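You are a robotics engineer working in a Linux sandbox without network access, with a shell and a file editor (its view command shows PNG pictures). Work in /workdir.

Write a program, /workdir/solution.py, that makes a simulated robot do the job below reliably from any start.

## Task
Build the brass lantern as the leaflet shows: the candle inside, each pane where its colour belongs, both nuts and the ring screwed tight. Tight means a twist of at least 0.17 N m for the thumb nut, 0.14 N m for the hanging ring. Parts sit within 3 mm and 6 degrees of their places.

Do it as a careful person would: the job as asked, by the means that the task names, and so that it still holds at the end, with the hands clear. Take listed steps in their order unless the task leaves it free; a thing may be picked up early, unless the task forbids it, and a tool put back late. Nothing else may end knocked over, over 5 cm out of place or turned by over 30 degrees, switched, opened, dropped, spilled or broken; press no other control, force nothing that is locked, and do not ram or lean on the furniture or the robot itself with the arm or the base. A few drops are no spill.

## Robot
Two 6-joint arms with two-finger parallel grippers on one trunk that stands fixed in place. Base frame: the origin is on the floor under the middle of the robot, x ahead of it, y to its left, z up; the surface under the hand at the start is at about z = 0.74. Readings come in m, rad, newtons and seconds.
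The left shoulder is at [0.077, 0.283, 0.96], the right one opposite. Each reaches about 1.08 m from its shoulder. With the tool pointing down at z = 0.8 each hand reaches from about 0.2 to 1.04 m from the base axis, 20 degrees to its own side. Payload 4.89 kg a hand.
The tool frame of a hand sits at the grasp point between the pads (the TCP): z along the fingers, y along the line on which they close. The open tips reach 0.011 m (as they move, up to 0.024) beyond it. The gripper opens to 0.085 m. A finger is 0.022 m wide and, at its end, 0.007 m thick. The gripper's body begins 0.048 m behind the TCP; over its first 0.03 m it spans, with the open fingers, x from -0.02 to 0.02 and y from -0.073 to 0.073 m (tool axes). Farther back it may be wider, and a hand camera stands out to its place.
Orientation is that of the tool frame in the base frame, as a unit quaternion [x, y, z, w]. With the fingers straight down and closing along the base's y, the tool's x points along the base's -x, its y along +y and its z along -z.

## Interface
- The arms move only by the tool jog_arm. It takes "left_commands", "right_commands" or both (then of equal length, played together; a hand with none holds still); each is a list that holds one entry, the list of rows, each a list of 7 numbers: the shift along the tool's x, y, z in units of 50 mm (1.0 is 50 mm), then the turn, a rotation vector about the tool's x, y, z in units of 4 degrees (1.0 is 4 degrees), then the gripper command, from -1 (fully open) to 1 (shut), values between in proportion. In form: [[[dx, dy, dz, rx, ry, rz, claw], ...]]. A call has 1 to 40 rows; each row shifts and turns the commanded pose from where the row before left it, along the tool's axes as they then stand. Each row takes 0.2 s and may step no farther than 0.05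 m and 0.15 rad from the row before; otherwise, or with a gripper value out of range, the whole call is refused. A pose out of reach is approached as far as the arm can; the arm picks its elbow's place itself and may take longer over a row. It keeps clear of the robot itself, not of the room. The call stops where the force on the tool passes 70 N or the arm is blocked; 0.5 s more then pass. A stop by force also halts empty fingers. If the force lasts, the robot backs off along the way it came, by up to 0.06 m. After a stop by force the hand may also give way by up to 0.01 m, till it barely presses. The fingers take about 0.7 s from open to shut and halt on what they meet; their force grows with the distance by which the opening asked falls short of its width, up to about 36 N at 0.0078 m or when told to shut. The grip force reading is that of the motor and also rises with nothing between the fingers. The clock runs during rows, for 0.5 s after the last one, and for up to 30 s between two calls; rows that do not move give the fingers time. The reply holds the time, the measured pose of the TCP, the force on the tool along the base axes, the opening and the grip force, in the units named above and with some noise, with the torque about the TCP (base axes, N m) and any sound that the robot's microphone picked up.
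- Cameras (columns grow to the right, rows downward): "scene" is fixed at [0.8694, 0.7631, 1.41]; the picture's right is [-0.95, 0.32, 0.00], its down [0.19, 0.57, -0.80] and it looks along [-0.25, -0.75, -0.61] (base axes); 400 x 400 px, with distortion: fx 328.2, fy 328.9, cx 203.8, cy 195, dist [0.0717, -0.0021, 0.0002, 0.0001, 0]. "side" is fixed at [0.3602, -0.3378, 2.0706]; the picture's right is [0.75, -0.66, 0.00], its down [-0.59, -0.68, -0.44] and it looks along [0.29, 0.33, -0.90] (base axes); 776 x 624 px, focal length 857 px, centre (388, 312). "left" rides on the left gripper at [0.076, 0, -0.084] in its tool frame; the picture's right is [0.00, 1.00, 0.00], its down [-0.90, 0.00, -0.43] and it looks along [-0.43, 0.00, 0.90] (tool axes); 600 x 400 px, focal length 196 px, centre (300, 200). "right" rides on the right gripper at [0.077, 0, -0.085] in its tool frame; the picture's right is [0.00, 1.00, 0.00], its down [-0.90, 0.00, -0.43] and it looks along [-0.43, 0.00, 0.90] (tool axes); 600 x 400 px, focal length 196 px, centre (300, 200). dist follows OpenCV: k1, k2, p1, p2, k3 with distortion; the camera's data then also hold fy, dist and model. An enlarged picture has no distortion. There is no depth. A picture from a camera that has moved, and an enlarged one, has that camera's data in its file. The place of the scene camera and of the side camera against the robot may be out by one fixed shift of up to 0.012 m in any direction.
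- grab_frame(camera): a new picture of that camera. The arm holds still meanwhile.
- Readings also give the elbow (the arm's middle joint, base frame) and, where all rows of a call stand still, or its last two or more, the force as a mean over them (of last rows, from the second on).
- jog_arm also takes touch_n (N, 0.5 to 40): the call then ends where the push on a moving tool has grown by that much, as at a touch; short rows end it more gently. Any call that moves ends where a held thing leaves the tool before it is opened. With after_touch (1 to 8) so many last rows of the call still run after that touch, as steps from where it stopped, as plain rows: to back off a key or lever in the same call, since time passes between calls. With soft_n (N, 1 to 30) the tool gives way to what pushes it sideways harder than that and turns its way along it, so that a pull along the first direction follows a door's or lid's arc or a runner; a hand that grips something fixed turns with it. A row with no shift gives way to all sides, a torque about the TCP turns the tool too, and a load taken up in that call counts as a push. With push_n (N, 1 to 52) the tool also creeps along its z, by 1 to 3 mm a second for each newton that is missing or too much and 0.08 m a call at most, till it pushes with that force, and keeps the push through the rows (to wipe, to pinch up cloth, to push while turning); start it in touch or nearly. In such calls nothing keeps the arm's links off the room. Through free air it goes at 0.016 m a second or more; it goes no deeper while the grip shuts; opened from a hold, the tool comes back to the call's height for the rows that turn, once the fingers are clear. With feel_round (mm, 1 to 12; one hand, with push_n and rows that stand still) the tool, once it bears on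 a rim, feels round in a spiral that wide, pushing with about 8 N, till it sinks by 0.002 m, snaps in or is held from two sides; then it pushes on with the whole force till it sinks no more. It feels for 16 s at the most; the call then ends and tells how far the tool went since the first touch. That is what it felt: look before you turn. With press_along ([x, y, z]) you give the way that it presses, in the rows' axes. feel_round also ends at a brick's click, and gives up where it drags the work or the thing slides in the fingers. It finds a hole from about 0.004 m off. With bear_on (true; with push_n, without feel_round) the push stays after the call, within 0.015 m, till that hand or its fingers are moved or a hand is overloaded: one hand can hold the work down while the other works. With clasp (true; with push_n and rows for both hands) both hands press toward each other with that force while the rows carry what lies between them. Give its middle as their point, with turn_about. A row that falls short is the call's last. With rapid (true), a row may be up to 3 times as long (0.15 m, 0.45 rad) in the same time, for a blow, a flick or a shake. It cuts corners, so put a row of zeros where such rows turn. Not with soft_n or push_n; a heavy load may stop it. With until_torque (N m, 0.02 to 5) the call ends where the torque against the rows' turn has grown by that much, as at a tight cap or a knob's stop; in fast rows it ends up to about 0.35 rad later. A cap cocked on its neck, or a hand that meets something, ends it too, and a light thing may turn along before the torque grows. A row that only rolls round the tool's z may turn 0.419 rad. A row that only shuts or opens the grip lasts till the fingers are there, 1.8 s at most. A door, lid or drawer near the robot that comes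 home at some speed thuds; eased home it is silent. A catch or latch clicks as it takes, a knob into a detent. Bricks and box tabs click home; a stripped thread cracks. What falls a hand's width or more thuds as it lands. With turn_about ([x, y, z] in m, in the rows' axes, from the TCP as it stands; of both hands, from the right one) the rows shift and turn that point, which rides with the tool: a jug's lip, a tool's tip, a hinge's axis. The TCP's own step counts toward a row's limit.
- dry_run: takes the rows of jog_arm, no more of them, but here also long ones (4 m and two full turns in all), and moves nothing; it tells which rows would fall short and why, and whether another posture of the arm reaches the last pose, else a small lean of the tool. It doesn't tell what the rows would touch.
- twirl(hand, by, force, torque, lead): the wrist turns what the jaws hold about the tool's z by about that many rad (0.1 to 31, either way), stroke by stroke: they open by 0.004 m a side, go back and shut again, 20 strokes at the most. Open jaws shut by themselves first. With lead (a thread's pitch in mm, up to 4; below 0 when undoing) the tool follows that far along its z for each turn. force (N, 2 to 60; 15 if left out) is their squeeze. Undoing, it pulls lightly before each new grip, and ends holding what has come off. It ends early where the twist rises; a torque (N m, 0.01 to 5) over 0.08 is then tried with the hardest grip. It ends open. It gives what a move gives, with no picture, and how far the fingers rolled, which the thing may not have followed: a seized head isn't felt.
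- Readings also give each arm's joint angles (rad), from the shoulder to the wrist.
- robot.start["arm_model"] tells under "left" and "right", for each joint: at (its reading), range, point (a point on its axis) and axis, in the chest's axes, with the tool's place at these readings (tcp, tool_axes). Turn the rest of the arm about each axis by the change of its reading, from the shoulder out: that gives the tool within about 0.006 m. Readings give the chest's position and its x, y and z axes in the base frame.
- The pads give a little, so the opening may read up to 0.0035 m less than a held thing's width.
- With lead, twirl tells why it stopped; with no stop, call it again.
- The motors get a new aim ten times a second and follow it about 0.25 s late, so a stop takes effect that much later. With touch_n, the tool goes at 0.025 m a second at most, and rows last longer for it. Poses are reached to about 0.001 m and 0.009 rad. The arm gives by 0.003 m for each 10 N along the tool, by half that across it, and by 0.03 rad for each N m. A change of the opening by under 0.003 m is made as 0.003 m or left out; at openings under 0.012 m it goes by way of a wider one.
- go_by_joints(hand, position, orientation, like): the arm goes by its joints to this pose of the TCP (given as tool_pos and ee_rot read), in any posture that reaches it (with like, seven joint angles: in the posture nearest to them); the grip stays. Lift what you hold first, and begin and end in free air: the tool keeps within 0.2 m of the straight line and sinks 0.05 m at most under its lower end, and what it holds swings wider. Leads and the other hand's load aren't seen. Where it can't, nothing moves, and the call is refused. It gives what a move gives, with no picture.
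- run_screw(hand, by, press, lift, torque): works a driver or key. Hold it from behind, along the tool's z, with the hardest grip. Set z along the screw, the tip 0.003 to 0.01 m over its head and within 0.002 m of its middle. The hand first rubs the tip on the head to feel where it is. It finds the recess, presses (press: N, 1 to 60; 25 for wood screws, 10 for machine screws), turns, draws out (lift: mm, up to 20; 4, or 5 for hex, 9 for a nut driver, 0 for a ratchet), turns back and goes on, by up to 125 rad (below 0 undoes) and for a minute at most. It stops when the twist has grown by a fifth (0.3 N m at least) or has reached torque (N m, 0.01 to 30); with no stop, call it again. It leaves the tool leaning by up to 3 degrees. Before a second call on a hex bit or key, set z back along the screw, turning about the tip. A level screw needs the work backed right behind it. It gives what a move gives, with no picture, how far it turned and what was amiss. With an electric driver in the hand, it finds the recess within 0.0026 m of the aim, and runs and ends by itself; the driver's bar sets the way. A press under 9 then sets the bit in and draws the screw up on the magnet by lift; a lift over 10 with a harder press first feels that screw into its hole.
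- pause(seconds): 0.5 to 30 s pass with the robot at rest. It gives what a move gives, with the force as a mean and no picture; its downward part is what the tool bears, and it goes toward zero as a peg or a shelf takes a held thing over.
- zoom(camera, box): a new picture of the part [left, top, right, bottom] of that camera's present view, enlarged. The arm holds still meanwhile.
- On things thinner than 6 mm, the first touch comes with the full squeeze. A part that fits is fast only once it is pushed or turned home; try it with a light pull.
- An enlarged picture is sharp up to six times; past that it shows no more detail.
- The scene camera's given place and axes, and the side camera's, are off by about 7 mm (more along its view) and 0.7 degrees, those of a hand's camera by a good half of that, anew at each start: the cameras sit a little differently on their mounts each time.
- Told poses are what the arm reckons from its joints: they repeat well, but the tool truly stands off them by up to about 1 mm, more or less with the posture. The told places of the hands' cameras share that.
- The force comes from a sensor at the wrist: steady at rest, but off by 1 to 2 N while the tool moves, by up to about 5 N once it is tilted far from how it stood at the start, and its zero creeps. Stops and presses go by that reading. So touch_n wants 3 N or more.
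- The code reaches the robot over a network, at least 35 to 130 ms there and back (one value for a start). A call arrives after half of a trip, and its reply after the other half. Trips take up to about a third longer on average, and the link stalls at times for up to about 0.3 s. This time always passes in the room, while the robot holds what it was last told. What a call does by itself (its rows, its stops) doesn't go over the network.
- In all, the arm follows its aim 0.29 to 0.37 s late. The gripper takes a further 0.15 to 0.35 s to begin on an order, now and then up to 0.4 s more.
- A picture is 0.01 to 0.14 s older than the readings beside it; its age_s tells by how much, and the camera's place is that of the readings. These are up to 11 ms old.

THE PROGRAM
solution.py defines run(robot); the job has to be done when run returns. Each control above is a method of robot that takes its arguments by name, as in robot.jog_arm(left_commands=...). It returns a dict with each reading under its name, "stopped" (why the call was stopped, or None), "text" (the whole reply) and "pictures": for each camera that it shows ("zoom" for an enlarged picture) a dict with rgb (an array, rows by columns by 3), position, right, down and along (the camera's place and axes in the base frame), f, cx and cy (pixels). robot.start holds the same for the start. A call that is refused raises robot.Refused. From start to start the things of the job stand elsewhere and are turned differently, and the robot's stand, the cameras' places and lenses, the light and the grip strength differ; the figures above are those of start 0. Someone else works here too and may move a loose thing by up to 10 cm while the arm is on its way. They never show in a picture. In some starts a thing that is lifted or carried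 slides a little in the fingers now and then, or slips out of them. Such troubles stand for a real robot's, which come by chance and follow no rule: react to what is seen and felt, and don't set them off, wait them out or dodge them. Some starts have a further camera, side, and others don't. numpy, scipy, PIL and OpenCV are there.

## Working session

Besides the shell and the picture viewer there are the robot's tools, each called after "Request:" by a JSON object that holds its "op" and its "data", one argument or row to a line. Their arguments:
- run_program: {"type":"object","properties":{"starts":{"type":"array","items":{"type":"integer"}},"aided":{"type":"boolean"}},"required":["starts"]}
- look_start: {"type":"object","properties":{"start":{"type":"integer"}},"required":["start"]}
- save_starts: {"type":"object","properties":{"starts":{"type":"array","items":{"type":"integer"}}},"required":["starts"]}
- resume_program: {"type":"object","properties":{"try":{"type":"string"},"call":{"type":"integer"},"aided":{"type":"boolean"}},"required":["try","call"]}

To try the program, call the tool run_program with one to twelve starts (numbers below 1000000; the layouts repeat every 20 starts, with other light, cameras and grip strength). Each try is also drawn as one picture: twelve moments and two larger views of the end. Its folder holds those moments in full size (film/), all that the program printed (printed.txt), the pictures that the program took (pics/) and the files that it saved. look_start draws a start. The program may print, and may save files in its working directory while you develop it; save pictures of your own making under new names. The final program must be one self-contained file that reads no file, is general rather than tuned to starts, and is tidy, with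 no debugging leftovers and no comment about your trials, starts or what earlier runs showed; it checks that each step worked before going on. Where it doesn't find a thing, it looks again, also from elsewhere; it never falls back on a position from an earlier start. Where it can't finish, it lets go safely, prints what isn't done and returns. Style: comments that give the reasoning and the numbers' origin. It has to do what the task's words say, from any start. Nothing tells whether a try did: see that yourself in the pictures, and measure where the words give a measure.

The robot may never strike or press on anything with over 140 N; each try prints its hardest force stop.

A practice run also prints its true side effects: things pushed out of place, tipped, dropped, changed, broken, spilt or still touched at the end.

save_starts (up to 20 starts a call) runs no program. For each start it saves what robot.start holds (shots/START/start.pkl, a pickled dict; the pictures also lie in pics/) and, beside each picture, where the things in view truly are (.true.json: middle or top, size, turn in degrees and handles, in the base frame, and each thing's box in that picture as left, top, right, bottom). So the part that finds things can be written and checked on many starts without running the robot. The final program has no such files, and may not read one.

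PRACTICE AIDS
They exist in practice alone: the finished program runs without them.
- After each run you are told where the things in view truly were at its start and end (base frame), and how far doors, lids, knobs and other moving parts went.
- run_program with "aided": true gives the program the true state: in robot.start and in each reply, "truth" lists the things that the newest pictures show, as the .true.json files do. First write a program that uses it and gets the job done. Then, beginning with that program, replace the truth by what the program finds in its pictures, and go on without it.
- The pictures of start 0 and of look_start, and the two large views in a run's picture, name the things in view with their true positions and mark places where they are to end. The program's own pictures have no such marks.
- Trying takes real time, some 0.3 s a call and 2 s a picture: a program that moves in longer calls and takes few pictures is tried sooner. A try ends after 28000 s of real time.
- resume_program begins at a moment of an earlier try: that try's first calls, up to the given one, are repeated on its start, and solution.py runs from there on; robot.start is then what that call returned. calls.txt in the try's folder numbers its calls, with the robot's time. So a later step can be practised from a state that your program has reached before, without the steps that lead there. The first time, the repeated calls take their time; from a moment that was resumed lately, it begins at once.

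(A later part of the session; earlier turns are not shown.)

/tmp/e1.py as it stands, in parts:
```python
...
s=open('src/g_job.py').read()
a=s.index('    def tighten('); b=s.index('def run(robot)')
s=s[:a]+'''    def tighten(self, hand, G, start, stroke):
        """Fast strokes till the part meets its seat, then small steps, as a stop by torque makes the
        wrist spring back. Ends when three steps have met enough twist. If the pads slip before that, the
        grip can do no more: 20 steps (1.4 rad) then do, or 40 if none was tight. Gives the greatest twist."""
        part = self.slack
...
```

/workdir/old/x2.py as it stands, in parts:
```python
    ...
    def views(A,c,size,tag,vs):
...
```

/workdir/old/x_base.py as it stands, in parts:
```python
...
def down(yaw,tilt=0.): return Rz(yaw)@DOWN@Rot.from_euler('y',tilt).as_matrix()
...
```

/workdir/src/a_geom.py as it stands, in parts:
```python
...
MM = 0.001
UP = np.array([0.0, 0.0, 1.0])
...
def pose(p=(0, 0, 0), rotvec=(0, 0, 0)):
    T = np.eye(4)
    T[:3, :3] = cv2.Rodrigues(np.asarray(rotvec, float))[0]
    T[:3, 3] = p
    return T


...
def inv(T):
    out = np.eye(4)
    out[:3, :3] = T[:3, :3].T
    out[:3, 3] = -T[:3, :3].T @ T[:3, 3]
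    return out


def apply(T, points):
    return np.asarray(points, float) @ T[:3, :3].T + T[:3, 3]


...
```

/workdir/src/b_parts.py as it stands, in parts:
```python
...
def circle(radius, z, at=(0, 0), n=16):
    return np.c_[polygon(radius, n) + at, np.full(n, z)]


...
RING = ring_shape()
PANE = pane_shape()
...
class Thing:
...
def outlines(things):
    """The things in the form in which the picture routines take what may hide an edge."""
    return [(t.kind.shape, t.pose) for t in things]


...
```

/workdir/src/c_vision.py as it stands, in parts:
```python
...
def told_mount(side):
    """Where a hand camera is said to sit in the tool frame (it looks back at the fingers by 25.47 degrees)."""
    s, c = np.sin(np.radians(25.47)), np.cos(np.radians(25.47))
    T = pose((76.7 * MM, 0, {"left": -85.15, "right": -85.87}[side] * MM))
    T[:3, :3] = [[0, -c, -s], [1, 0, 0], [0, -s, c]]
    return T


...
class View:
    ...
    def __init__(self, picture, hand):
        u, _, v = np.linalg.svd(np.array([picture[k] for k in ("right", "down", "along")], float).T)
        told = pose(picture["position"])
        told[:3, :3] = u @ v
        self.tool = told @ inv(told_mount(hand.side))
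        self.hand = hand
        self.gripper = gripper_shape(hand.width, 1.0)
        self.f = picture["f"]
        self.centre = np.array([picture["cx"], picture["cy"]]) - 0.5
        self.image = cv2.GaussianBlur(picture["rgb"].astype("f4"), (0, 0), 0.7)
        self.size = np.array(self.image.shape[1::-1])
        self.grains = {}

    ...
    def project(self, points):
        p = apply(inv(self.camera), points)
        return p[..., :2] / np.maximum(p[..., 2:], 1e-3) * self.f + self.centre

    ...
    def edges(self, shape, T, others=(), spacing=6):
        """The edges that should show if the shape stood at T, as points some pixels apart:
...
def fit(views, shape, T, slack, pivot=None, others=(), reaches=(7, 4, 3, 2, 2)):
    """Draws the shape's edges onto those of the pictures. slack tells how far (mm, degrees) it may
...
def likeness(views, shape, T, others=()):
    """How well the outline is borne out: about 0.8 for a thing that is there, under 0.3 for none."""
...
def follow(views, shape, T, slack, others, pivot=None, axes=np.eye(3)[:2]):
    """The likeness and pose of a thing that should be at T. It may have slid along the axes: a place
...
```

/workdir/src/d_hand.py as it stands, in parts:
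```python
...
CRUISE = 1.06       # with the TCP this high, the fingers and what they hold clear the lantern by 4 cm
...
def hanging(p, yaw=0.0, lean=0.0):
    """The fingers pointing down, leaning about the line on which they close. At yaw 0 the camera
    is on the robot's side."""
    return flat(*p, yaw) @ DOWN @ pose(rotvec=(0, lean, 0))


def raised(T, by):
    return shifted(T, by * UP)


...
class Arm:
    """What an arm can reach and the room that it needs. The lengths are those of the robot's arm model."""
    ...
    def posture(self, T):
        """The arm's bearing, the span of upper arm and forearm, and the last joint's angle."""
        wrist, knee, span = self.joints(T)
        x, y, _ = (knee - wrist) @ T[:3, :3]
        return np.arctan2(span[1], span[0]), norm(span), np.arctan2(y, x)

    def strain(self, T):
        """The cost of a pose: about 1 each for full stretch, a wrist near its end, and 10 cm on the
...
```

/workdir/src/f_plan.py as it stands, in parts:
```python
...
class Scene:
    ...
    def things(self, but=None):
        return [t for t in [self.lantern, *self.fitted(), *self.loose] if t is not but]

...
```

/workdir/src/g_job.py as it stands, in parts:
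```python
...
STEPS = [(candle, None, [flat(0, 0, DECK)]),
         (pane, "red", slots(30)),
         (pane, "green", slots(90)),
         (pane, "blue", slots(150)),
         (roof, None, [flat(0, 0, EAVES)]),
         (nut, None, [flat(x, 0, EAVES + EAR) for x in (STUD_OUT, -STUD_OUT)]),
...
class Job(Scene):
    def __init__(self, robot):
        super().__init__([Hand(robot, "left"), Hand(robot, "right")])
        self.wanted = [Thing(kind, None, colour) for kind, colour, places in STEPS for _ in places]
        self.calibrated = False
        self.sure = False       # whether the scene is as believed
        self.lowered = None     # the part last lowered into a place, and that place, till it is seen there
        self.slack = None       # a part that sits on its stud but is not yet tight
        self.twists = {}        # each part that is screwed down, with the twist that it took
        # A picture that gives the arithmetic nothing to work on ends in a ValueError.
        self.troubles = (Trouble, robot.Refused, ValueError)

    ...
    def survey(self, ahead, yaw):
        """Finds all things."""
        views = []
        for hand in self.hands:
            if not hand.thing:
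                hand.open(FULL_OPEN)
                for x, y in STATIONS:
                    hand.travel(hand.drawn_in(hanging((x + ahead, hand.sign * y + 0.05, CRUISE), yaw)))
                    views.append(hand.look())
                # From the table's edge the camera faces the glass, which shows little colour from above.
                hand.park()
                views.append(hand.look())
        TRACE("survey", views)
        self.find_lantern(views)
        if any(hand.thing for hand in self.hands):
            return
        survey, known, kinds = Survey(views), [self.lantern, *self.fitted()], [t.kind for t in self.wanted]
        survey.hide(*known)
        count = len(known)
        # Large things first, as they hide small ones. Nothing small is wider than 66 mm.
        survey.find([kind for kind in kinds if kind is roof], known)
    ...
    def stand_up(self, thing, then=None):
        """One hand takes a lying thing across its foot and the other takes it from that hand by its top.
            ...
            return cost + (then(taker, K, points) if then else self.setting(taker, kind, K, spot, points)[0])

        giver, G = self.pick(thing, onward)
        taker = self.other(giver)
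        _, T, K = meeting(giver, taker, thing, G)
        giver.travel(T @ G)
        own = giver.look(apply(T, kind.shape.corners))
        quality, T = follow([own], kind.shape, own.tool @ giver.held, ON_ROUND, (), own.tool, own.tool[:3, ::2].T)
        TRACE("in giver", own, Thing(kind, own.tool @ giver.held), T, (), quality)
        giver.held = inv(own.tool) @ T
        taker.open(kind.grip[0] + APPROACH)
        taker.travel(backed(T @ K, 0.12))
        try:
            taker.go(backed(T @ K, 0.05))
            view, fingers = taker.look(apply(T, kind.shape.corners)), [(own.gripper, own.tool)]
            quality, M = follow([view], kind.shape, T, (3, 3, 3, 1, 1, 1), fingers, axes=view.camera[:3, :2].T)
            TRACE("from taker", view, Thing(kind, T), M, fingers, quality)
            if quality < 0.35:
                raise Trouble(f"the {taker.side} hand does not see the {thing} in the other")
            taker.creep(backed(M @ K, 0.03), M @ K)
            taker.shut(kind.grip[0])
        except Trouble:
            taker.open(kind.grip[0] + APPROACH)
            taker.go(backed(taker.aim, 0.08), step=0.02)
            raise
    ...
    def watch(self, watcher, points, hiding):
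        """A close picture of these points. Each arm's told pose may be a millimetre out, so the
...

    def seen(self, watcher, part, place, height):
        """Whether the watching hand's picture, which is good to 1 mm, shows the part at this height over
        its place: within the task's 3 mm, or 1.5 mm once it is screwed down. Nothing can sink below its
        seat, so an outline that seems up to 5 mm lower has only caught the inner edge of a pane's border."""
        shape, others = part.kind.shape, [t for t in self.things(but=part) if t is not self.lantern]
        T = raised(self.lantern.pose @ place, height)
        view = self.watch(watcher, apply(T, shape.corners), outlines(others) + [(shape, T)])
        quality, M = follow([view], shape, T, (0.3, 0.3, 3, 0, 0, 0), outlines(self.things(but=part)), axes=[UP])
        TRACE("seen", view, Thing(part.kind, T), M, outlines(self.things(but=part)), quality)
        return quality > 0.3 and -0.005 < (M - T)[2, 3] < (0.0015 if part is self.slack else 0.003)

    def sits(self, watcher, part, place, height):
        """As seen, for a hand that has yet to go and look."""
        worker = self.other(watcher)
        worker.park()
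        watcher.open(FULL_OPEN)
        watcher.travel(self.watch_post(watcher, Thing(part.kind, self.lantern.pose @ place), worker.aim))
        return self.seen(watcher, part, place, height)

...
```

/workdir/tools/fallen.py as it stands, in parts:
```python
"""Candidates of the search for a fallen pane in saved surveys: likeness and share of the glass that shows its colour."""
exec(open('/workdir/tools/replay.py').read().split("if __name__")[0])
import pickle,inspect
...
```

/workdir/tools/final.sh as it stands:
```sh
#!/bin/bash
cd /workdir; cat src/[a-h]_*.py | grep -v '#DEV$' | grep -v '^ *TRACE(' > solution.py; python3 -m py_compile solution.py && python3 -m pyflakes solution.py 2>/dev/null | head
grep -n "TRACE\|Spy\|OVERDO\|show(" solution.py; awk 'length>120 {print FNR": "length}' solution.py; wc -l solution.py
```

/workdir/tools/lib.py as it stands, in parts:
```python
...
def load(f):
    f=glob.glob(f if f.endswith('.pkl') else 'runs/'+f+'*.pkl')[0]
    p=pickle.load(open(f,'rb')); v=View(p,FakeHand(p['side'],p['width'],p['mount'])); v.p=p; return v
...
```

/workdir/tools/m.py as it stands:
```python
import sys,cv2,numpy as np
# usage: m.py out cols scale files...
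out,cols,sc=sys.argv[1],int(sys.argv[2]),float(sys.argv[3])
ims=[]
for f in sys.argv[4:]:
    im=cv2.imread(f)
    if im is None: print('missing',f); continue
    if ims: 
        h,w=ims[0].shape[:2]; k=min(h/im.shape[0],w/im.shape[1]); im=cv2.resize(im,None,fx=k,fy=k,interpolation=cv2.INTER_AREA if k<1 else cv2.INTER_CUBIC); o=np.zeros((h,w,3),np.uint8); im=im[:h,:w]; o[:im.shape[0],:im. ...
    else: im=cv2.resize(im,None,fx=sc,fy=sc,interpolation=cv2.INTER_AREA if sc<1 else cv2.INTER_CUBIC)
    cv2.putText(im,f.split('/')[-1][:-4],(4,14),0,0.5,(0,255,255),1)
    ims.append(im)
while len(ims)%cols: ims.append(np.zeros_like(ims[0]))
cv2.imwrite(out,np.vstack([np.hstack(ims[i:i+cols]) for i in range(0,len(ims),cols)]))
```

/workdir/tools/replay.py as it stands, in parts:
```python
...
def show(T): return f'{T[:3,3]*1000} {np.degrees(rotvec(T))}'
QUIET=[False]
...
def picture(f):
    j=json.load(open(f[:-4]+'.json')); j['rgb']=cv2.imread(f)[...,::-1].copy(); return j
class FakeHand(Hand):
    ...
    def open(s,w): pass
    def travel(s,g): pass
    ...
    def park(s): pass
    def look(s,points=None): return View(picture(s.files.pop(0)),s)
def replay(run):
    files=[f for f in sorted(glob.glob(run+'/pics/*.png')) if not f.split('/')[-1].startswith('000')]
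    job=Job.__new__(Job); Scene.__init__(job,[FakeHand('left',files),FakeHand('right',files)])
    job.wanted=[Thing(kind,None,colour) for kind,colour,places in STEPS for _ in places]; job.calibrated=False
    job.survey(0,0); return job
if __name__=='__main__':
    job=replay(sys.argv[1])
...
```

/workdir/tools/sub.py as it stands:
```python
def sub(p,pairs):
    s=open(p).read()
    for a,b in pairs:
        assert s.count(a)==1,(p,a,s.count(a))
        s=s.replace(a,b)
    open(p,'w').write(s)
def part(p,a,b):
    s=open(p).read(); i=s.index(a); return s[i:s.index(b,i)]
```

```bash
cd /workdir; export OMP_NUM_THREADS=1; for r in 11013 22217 33307 345601; do ls runs/027_start$r/pics/*left.png | sed -n '2p;5p;6p'; done > /tmp/l.txt; python tools/m.py v/f4.png 3 0.9 $(cat /tmp/l.txt); python - <<'E'
import pickle,numpy as np
np.set_printoptions(precision=2,suppress=True)
for r in pickle.load(open('/tmp/a.pkl','rb'))+pickle.load(open('/tmp/b.pkl','rb')):
    if max(r['votes'].values())<5:
        print(r['run'],r['p'],[(i,round(f,2),len(h),np.median(h,0).round(2).tolist()) for i,(f,h) in enumerate(r['hues']) if len(h)])
E
```

```text
runs/027_start11013 [0.63 0.33 0.75] [(0, np.float64(0.28), 24, [0.3199999928474426, -1.0499999523162842]), (1, np.float64(0.28), 18, [0.46000000834465027, -1.1699999570846558]), (2, np.float64(0.19), 24, [0.5, -0.9399999976158142]), (3, np.float64(0.28), 24, [0.25999999046325684, -1.0700000524520874]), (7, np.float64(0.13), 18, [0.4000000059604645, -0.4000000059604645]), (8, np.float64(0.21), 24, [-0.029999999329447746, -0.05000000074505806])]
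runs/027_start22217 [0.78 0.33 0.75] [(1, np.float64(0.31), 24, [0.30000001192092896, -1.149999976158142]), (2, np.float64(0.06), 24, [0.44999998807907104, -0.44999998807907104]), (3, np.float64(0.29), 4, [0.38999998569488525, -1.0099999904632568]), (7, np.float64(0.27), 24, [-0.009999999776482582, -0.17000000178813934]), (8, np.float64(0.01), 10, [0.009999999776482582, -0.05999999865889549])]
runs/027_start33307 [ 0.78 -0.21  0.75] [(2, np.float64(0.09), 24, [0.550000011920929, -1.1299999952316284]), (3, np.float64(0.22), 24, [0.6200000047683716, -0.7799999713897705]), (4, np.float64(0.17), 13, [0.5899999737739563, -0.6700000166893005]), (6, np.float64(0.25), 24, [0.6899999976158142, -0.8299999833106995]), (7, np.float64(0.07), 24, [0.550000011920929, -0.7699999809265137]), (8, np.float64(0.45), 7, [1.0099999904632568, -1.190000057220459])]
runs/027_start345601 [ 0.82 -0.25  0.75] [(2, np.float64(0.01), 24, [0.3199999928474426, -0.2800000011920929]), (3, np.float64(0.27), 24, [-0.09000000357627869, -0.10999999940395355]), (4, np.float64(0.22), 8, [0.03999999910593033, -0.07999999821186066]), (5, np.float64(0.7), 1, [-0.30000001192092896, -1.25]), (6, np.float64(0.31), 24, [0.3400000035762787, -0.9399999976158142]), (7, np.float64(0.15), 24, [0.4699999988079071, -0.5600000023841858]), (8, np.float64(0.48), 2, [0.05999999865889549, -1.1399999856948853])]
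runs/027_start99915 [ 0.76 -0.22  0.75] [(2, np.float64(0.03), 24, [0.41999998688697815, -0.4099999964237213]), (3, np.float64(0.28), 24, [-0.09000000357627869, -0.10999999940395355]), (4, np.float64(0.26), 9, [-0.019999999552965164, -0.07000000029802322]), (5, np.float64(0.61), 3, [-0.23000000417232513, -1.2100000381469727]), (6, np.float64(0.16), 24, [0.49000000953674316, -0.6299999952316284]), (7, np.float64(0.08), 24, [0.47999998927116394, -0.6499999761581421]), (8, np.float64(0.47), 4, [0.07000000029802322, -1.1200000047683716])]
```

View /workdir/v/f4.png

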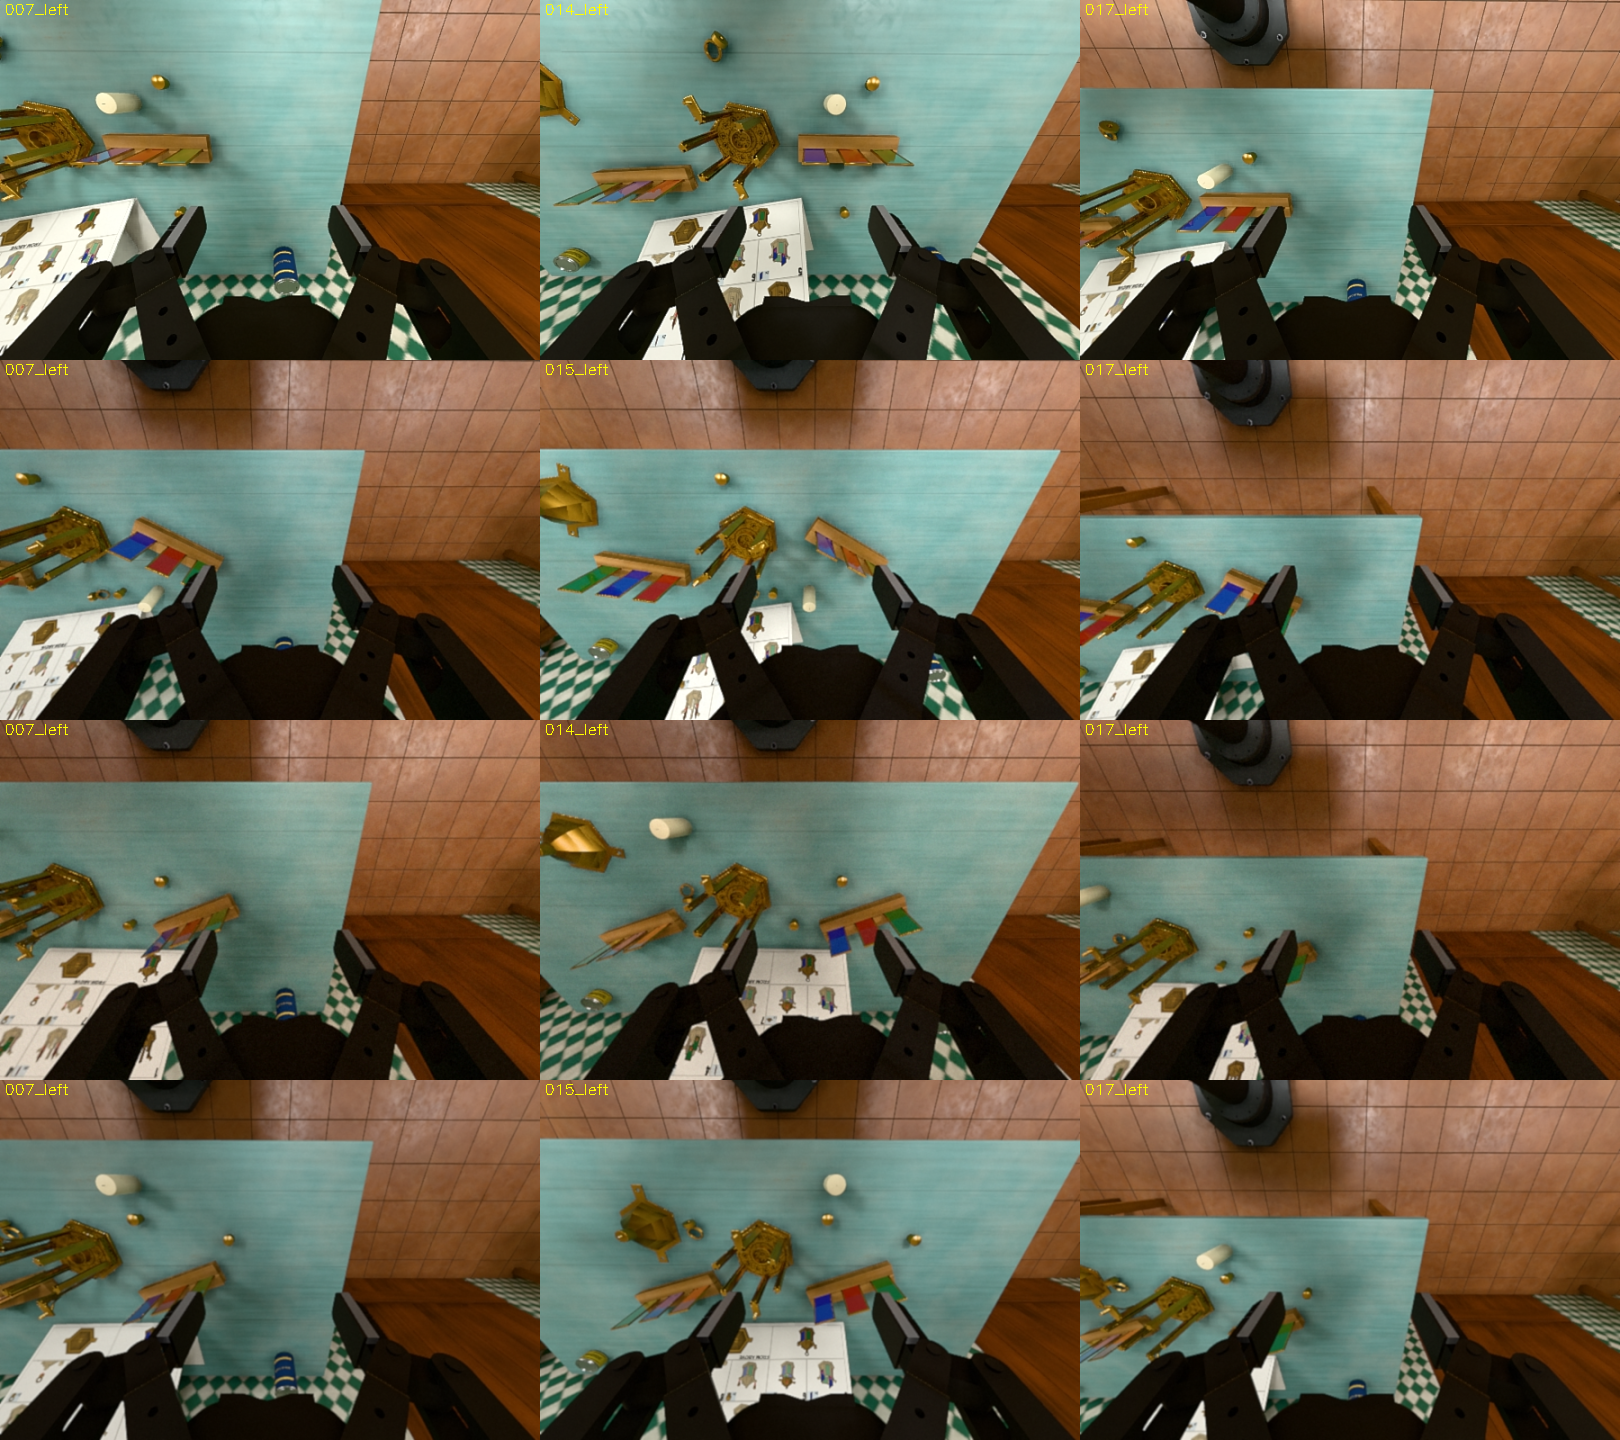

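```bash
cd /workdir; export OMP_NUM_THREADS=1; R=runs/027_start88803/pics; python tools/m.py v/f5.png 4 0.66 $R/{131,142,144,147,149,157,158,163,164,193,202,204,519,526,530,566,572,576}_zoom.png $R/{169_left,552_left}.png
```

```text
(no output)
```

View /workdir/v/f5.png

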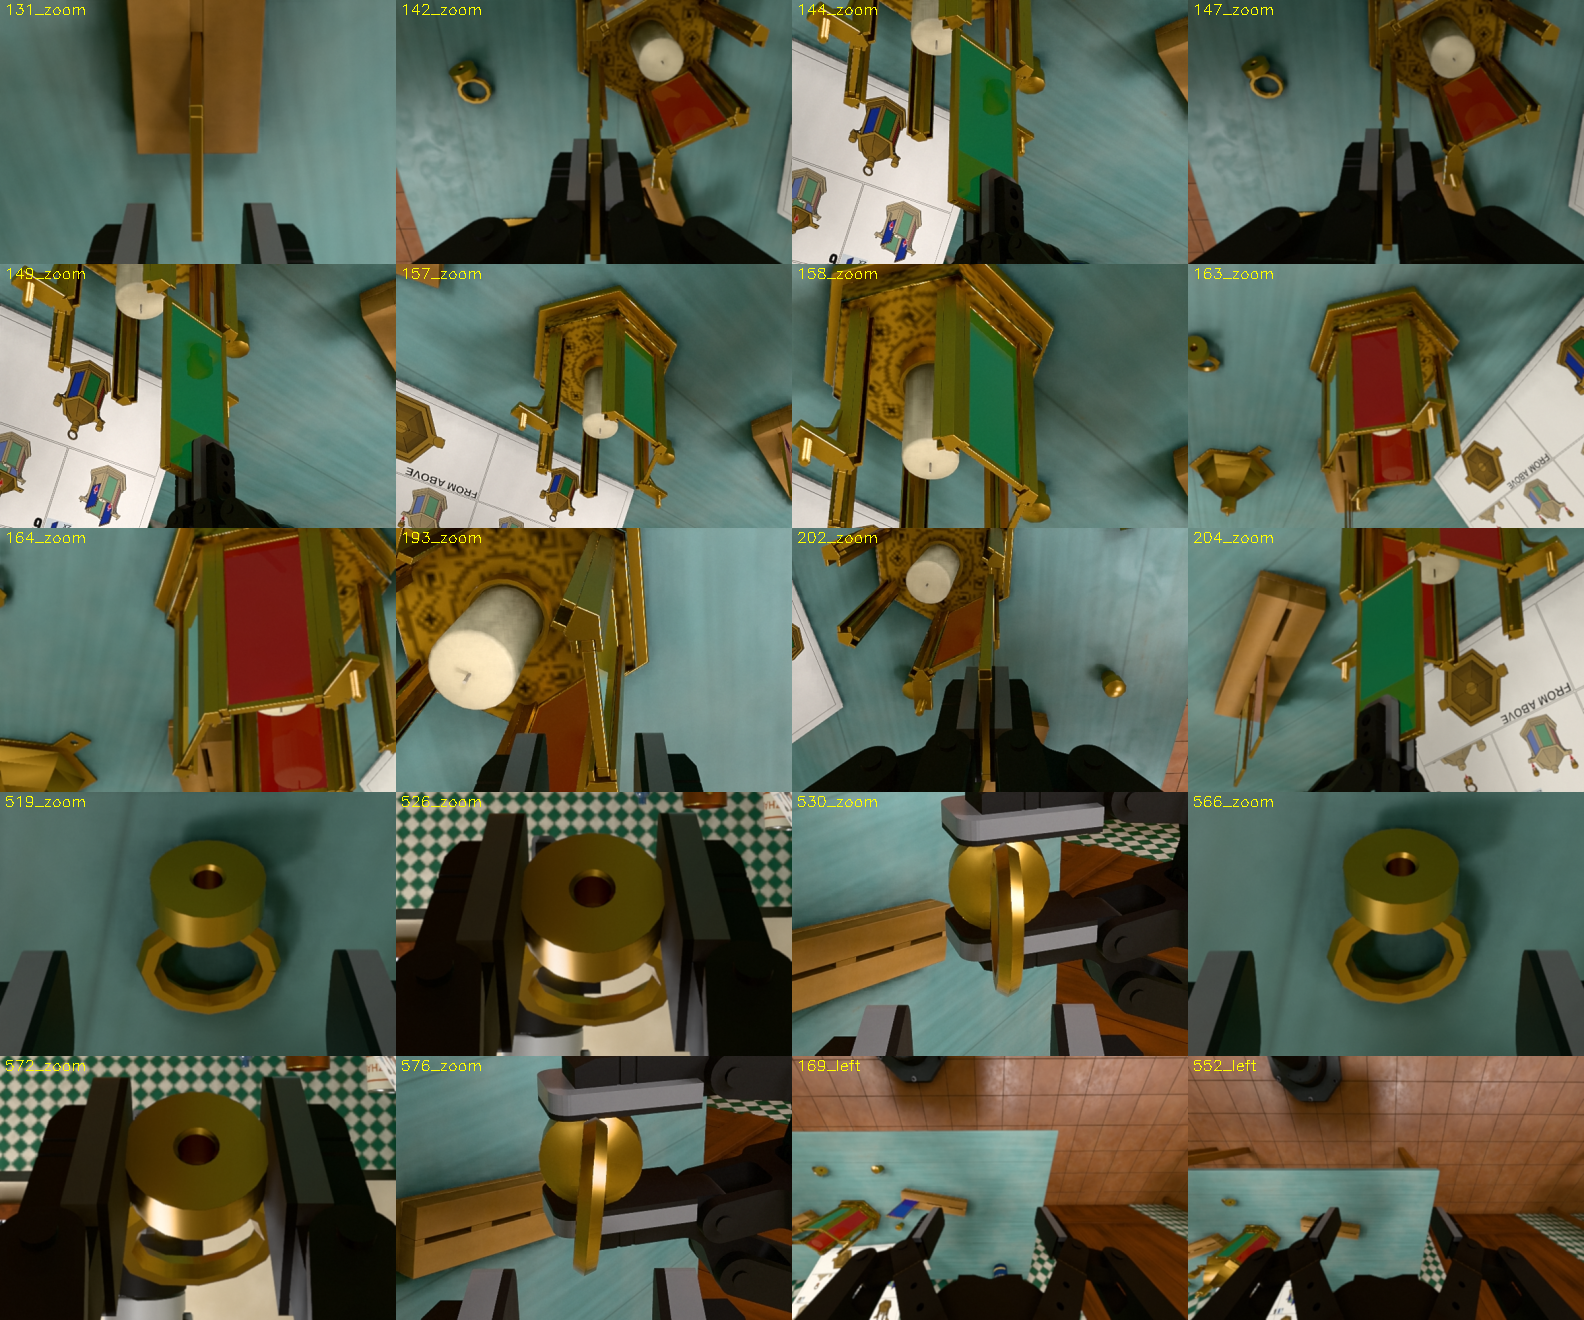

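```bash
cd /workdir; export OMP_NUM_THREADS=1; cat > /tmp/r6.py <<'E'
exec(open('/workdir/tools/replay.py').read().split("if __name__")[0])
QUIET[0]=True
run='runs/027_start88803'; job=replay(run); print(show(job.lantern.pose))
n=[0]
def dump(view,items):
    im=cv2.convertScaleAbs(view.image[...,::-1],alpha=1.25); im=cv2.resize(im,None,fx=1.5,fy=1.5,interpolation=cv2.INTER_CUBIC)
    for shape,T,others in items:
        l,_,o=view.edges(shape,T,others,8)
        for u,oo in zip(view.project(apply(T,l)),o): cv2.circle(im,tuple(np.round(((u+.5)*1.5-.5)*16).astype(int)),18,(255,0,255) if oo else (255,255,0),-1,cv2.LINE_AA,4)
    n[0]+=1; cv2.imwrite(f'/tmp/d{n[0]}.png',im)
def TRACE(tag,*a):
    if tag in('side','seen'):
        view,thing,T,others,q=a; print(tag,round(q,2),show(inv(thing.pose)@T),'at place',round(likeness([view],thing.kind.shape,thing.pose,others),2))
        if tag=='seen':
            dump(view,[(thing.kind.shape,thing.pose,others)]); dump(view,[(thing.kind.shape,T,others)])
            print([ (h,round(float(likeness([view],PANE,raised(thing.pose,h*MM),others)),2)) for h in range(-8,9)])
job.slack=None
job.built={Thing(candle,None):STEPS[0][2][0],**{Thing(pane,None,'red'):p for p in STEPS[1][2]}}
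job.loose=[t for t in job.loose if t.kind is not candle and t.colour!='red']
part=Thing(pane,None,'green')
place=min(STEPS[2][2],key=lambda p:(job.lantern.pose@p)[0,3])
for ids in ((157,158),(163,164)):
    files=[f'{run}/pics/{i}_zoom.png' for i in ids]
    h=job.hands[picture(files[0])['position'][1]<0]; h.files=files; print(h.side,job.seen(h,part,place,0))
E
python /tmp/r6.py; python tools/m.py v/f6.png 2 0.9 /tmp/d{1,2,3,4}.png
```

```text
[805.254   2.553 740.   ] [-0.     0.    89.021]
side 0.83 [-0.436 -0.387 -0.473] [-0.033  0.023 -0.021] at place 0.84
seen 0.87 [ 0.191  0.216 -5.777] [ 0. -0. -0.] at place 0.7
[(-8, 0.97), (-7, 0.89), (-6, 0.96), (-5, 0.74), (-4, 0.83), (-3, 0.62), (-2, 0.76), (-1, 0.84), (0, 0.7), (1, 0.58), (2, 0.39), (3, 0.24), (4, 0.3), (5, 0.26), (6, 0.25), (7, 0.15), (8, -0.03)]
right False
side 0.82 [-0.051 -0.577  0.358] [0.02  0.021 0.006] at place 0.8
seen 0.66 [-0.041  0.062 -1.351] [0. 0. 0.] at place 0.64
[(-8, 0.79), (-7, 0.77), (-6, 0.63), (-5, 0.27), (-4, 0.47), (-3, 0.64), (-2, 0.6), (-1, 0.42), (0, 0.64), (1, 0.56), (2, 0.53), (3, 0.4), (4, 0.39), (5, 0.43), (6, 0.39), (7, 0.36), (8, 0.35)]
left True
```

View /workdir/v/f6.png

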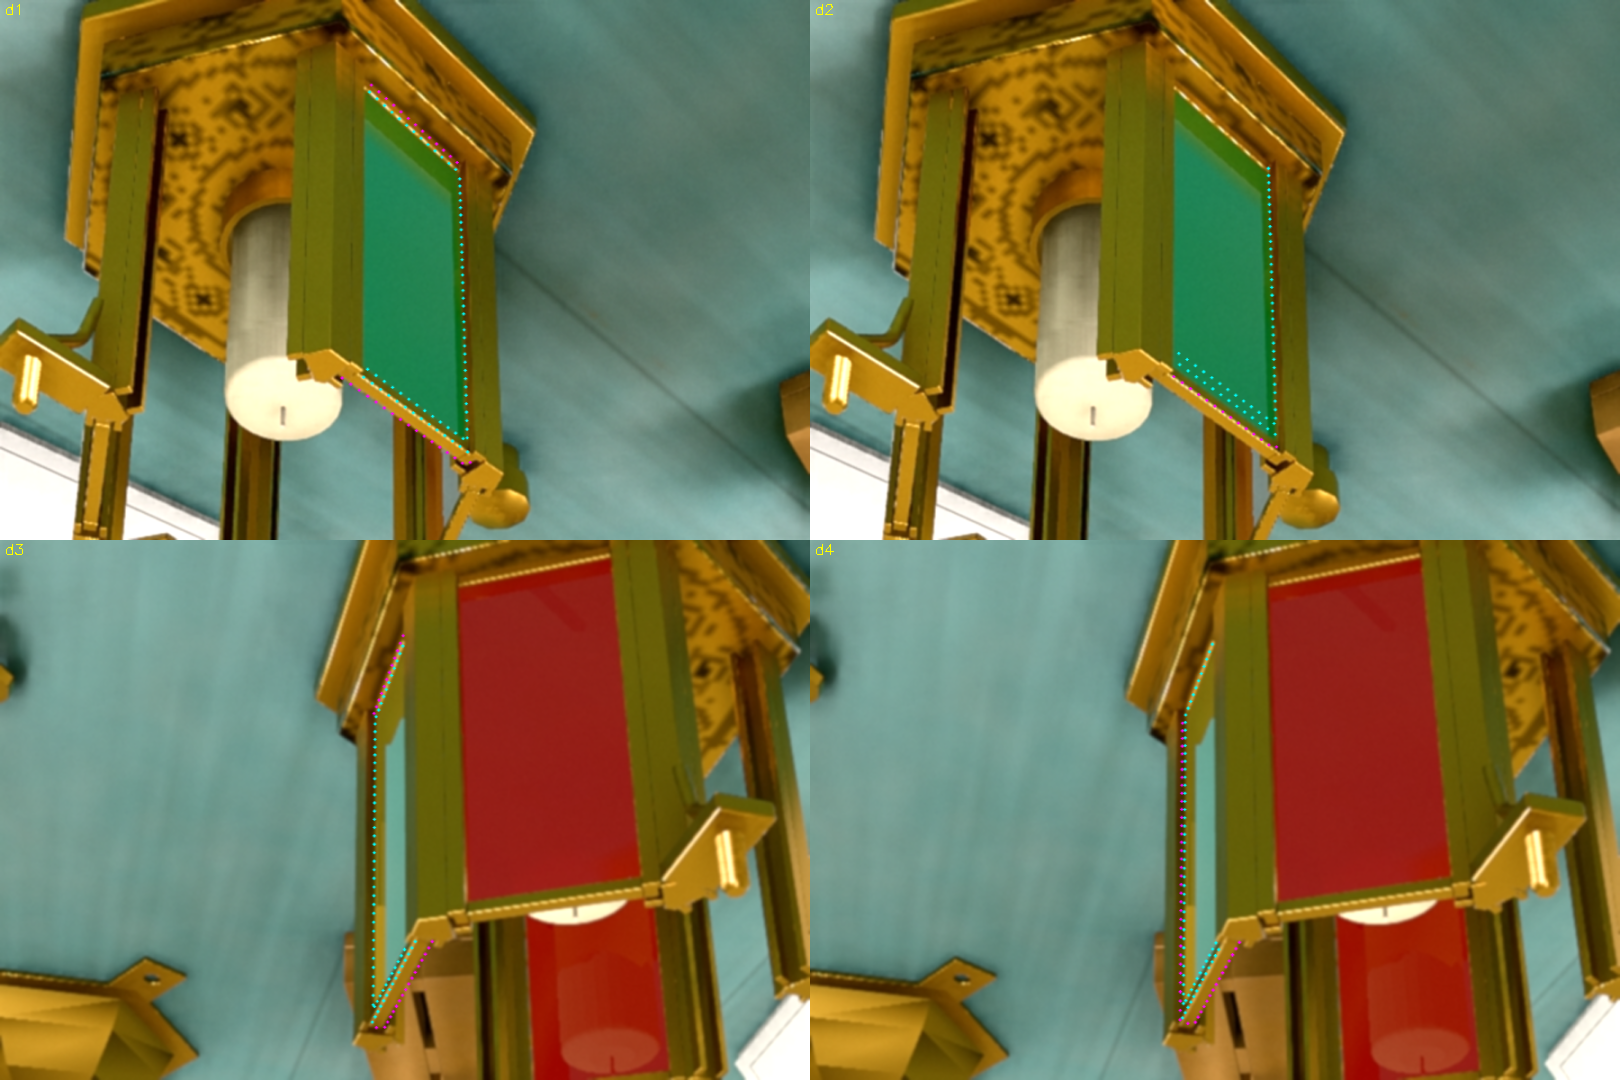

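```bash
cd /workdir; export OMP_NUM_THREADS=1; cat > /tmp/r7.py <<'E'
exec(open('/workdir/tools/replay.py').read().split("if __name__")[0])
QUIET[0]=True
run='runs/027_start88803'; job=replay(run)
n=[0]
def dump(view,items):
    im=cv2.convertScaleAbs(view.image[...,::-1],alpha=1.25); im=cv2.resize(im,None,fx=1.5,fy=1.5,interpolation=cv2.INTER_CUBIC)
    for shape,T,others in items:
        l,_,o=view.edges(shape,T,others,8)
        for u,oo in zip(view.project(apply(T,l)),o): cv2.circle(im,tuple(np.round(((u+.5)*1.5-.5)*16).astype(int)),22,(255,0,255) if oo else (255,255,0),-1,cv2.LINE_AA,4)
    n[0]+=1; cv2.imwrite(f'/tmp/d{n[0]}.png',im)
def TRACE(tag,*a):
    if tag in('locate','in giver','from taker'):
        view,thing,T,others,q=a; print(tag,round(q,2),show(inv(thing.pose)@T),'at place',round(likeness([view],thing.kind.shape,thing.pose,others),2))
        dump(view,[(thing.kind.shape,T,others)])
        if tag=='from taker':
            for sl in ((3,3,3,1,1,1),(3,3,3,3,3,3)):
                M=fit([view],RING,thing.pose,sl,None,others,(12,7,4,3,2,2)); print(sl,likeness([view],RING,M,others),show(inv(thing.pose)@M))
FakeHand.creep=FakeHand.rise=FakeHand.let_go=lambda s,*a:None
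def shut(s,w): s.width=w
FakeHand.shut=shut
def op(s,w): s.width=w
FakeHand.open=op
job.set_down=lambda h:None
job.lantern.kind=roofed_frame
job.loose=[t for t in job.loose if t.kind in(rack,ring)]
r=[t for t in job.loose if t.kind is ring][0]; P=r.pose.copy()
for ids in ((519,526,530),(566,572,576)):
    files=[f'{run}/pics/{i}_zoom.png' for i in ids]
    for h in job.hands: h.files=files; h.thing=None
    r.pose=P
    if r not in job.loose: job.loose.append(r)
    try: job.stand_up(r)
    except Trouble as t: print(t)
E
python /tmp/r7.py; python tools/m.py v/f7.png 3 0.6 /tmp/d{1,2,3,4,5,6}.png; grep -h "FROM TAKER\|IN GIVER" runs/01[0-9]*/log.txt | sed 's/ [0-9]*_[a-z_]* / /' | cut -c1-90 | grep -i taker | head -70
```

```text
locate 0.9 [0.954 0.091 0.327] [ 0.     0.123 -0.034] at place 0.46
in giver 0.74 [ 0.019 -2.22   4.98 ] [ 4.238  0.29  -0.051] at place 0.05
from taker 0.15 [-0.375  0.718  0.163] [ 0.801  0.032 -0.016] at place 0.13
(3, 3, 3, 1, 1, 1) 0.14864689201971099 [-0.375  0.718  0.163] [ 0.801  0.032 -0.016]
(3, 3, 3, 3, 3, 3) 0.14397683615727658 [ 0.256  1.27  -1.325] [ 2.214  0.105 -0.269]
the right hand does not see the ring in the other
locate 0.8 [ 1.915 -0.779 -2.79 ] [ 0.     0.308 -0.086] at place 0.15
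in giver 0.74 [-0.096  0.261 -0.169] [ 0.261  0.112 -0.098] at place 0.7
from taker 0.93 [-0.827  0.099 -1.177] [-0.273 -0.254 -4.903] at place 0.52
(3, 3, 3, 1, 1, 1) 0.9324215459377873 [-0.827  0.099 -1.177] [-0.273 -0.254 -4.903]
(3, 3, 3, 3, 3, 3) 0.9335285683674184 [-0.811  0.102 -1.184] [-0.283 -0.268 -5.021]
FROM TAKER ring q 0.9  moved [-1.58 -0.37 -1.03] [-0.22  0.59 -0.49]
FROM TAKER ring q 0.88  moved [-0.09  0.47 -0.92] [-0.3   0.32  0.17]
FROM TAKER ring q 0.89  moved [-0.17  0.19 -2.06] [-0.06 -0.27 -1.09]
FROM TAKER ring q 0.85  moved [ 0.9  -1.07  0.06] [-0.23 -0.21 -0.46]
FROM TAKER ring q 0.9  moved [ 0.66 -1.32  0.19] [-0.07 -0.2  -0.08]
FROM TAKER ring q 0.78  moved [ 1.43  0.39 -0.32] [-0.11 -0.75 -0.35]
FROM TAKER ring q 0.88  moved [ 0.21  0.92 -0.63] [-0.07 -0.   -0.13]
FROM TAKER ring q 0.89  moved [-0.4   1.18 -0.97] [-0.03 -0.5  -0.23]
FROM TAKER ring q 0.89  moved [-0.5  -0.45  0.7 ] [-0.34  0.23 -0.03]
FROM TAKER pane q 0.95  moved [ 0.31 -0.06  0.71] [-0.1  -0.08  1.88]
FROM TAKER pane q 0.79  moved [-0.88 -1.11 -1.4 ] [ 0.51  0.11 -0.04]
FROM TAKER pane q 0.83  moved [-3.75 -0.68  1.01] [ 1.57 -0.14  0.  ]
FROM TAKER candle q 0.89  moved [-0.57  1.98 -1.14] [ 1.5  -0.25 -0.04]
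FROM TAKER nut q 0.5  moved [-0.62 10.47  2.21] [ 0.09 -0.01  0.02]
FROM TAKER candle q 0.89  moved [ 0.02  0.62 -1.19] [-0.69 -0.53 -0.03]
FROM TAKER nut q 0.64  moved [ 0.3   0.97 -0.53] [ 0.05  0.11 -0.01]
FROM TAKER ring q 0.81  moved [ 0.29  0.47 -0.22] [-0.27  0.14 -0.56]
FROM TAKER ring q 0.89  moved [-0.52 -0.43 -0.49] [-0.99 -0.2  -3.67]
FROM TAKER ring q 0.82  moved [-0.51  0.83 -0.79] [ 0.17  0.17 -0.21]
FROM TAKER ring q 0.79  moved [-1.13 -3.01  3.26] [-2.26 -0.38  1.2 ]
FROM TAKER ring q 0.83  moved [-0.37  1.77 -4.24] [-0.03 -0.56  0.99]
FROM TAKER ring q 0.84  moved [-0.96  1.25 -1.27] [-0.2   0.32 -0.48]
FROM TAKER ring q 0.9  moved [-0.75  0.44 -1.22] [-0.14  0.25  0.23]
```

View /workdir/v/f7.png

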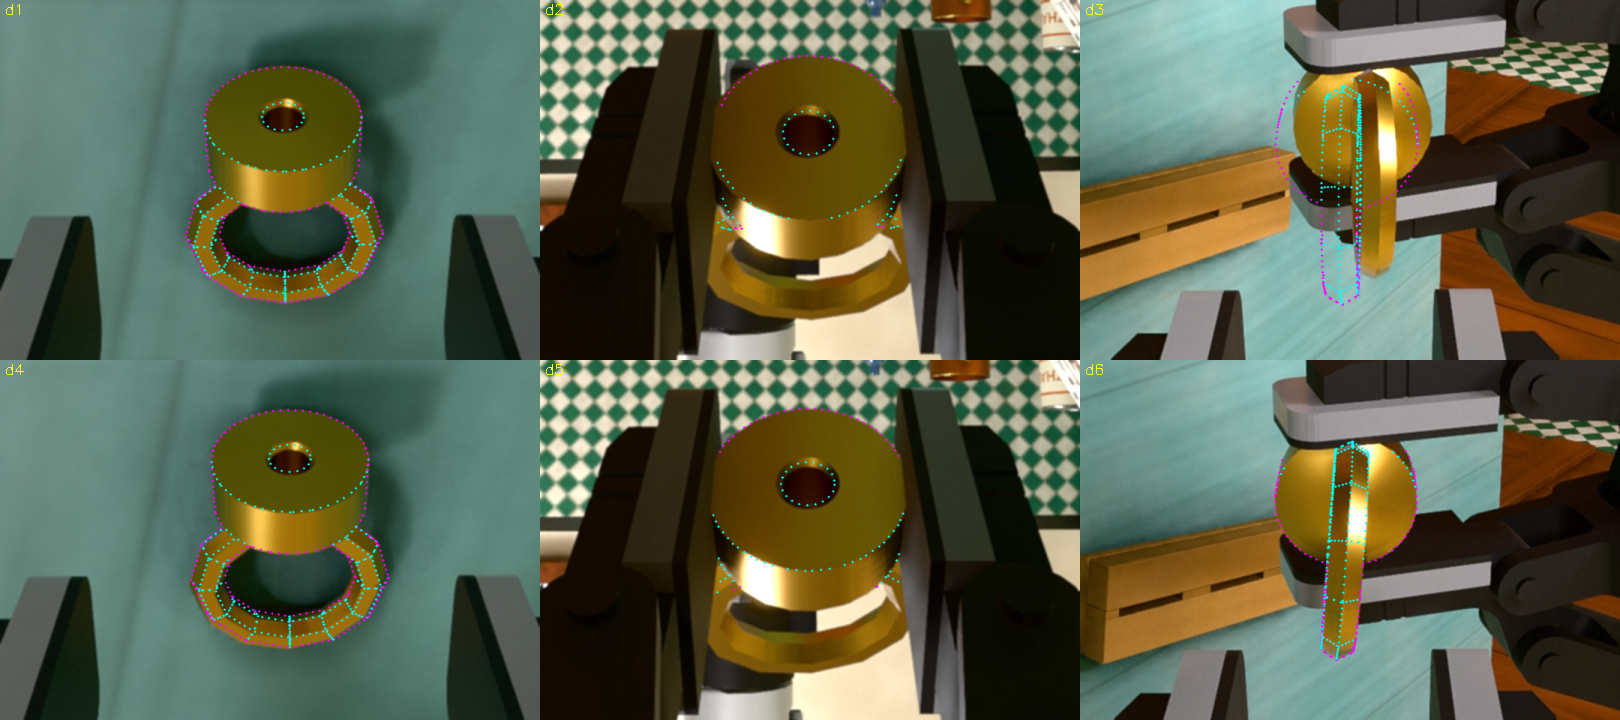

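```bash
cd /workdir; export OMP_NUM_THREADS=1; cat > /tmp/e5.py <<'E'
exec(open('tools/sub.py').read())
s=open('src/g_job.py').read()
a=s.index('    def seen('); b=s.index('    def sits(')
s=s[:a]+'''    def seen(self, watcher, part, place, height):
        """Whether the watching hand's picture, which is good to 1 mm, shows the part at this height over
        its place: within the task's 3 mm, or 1.5 mm once it is screwed down."""
        shape, others = part.kind.shape, [t for t in self.things(but=part) if t is not self.lantern]
        T = raised(self.lantern.pose @ place, height)
        view = self.watch(watcher, apply(T, shape.corners), outlines(others) + [(shape, T)])
        others = outlines([self.lantern, *others])
        quality, M = follow([view], shape, T, (0.3, 0.3, 3, 0, 0, 0), others, axes=[UP])
        if (M - T)[2, 3] < -0.002:
            # Nothing sinks below its seat: the outline has caught other edges, so the seat itself is tested.
            M = fit([view], shape, T, (0.3, 0.3, 0.3, 0, 0, 0), others=others, reaches=(2, 2))
            quality = likeness([view], shape, M, others)
        TRACE("seen", view, Thing(part.kind, T), M, others, quality)
        return quality > 0.3 and (M - T)[2, 3] < (0.0015 if part is self.slack else 0.003)

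'''+s[b:]
open('src/g_job.py','w').write(s)
sub('src/g_job.py',[
('''                # From the table's edge the camera faces the glass, which shows little colour from above.
                hand.park()
                views.append(hand.look())
''','''                # Leaning forward, the camera faces the glass, which shows little colour from above.
                hand.travel(hanging((0.5 + ahead, hand.sign * 0.28, CRUISE), 0, np.radians(-40)))
                views.append(hand.look())
                hand.park()
''')])
E
python /tmp/e5.py; tools/final.sh; python /tmp/r6.py | grep -v "^\["; python - <<'E'
exec(open('/workdir/tools/replay.py').read().split("if __name__")[0])
for side in('left','right'):
    a=Arm(side)
    for ahead in(-.06,0,.04):
        T=hanging((0.5 + ahead, a.sign * 0.28, CRUISE), 0, np.radians(-40))
        print(side,ahead,np.round(a.posture(T),2),round(a.strain(T),2),(T@told_mount(side))[:3,3],(T@told_mount(side))[:3,2])
E
python -c "print([x%20 for x in [411033,422237,433327,444401,455515,466622,477705,488806,499909,511110,522211,533314]])"
```

```text
1728 solution.py
side 0.83 [-0.436 -0.387 -0.473] [-0.033  0.023 -0.021] at place 0.84
seen 0.69 [ 0.018 -0.089 -0.056] [-0. -0.  0.] at place 0.7
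right True
side 0.82 [-0.051 -0.577  0.358] [0.02  0.021 0.006] at place 0.8
seen 0.66 [-0.041  0.062 -1.351] [0. 0. 0.] at place 0.64
left True
left -0.06 [-0.03  0.27  0.02] 100.0 [0.327 0.28  1.076] [ 0.91   0.    -0.415]
left 0 [-0.02  0.31  0.02] 100.0 [0.387 0.28  1.076] [ 0.91   0.    -0.415]
left 0.04 [-0.02  0.33  0.01] 0.0 [0.427 0.28  1.076] [ 0.91   0.    -0.415]
right -0.06 [ 0.03  0.27 -0.02] 100.0 [ 0.326 -0.28   1.076] [ 0.91   0.    -0.415]
right 0 [ 0.02  0.31 -0.02] 100.0 [ 0.386 -0.28   1.076] [ 0.91   0.    -0.415]
right 0.04 [ 0.02  0.33 -0.01] 0.0 [ 0.426 -0.28   1.076] [ 0.91   0.    -0.415]
[13, 17, 7, 1, 15, 2, 5, 6, 9, 10, 11, 14]
```

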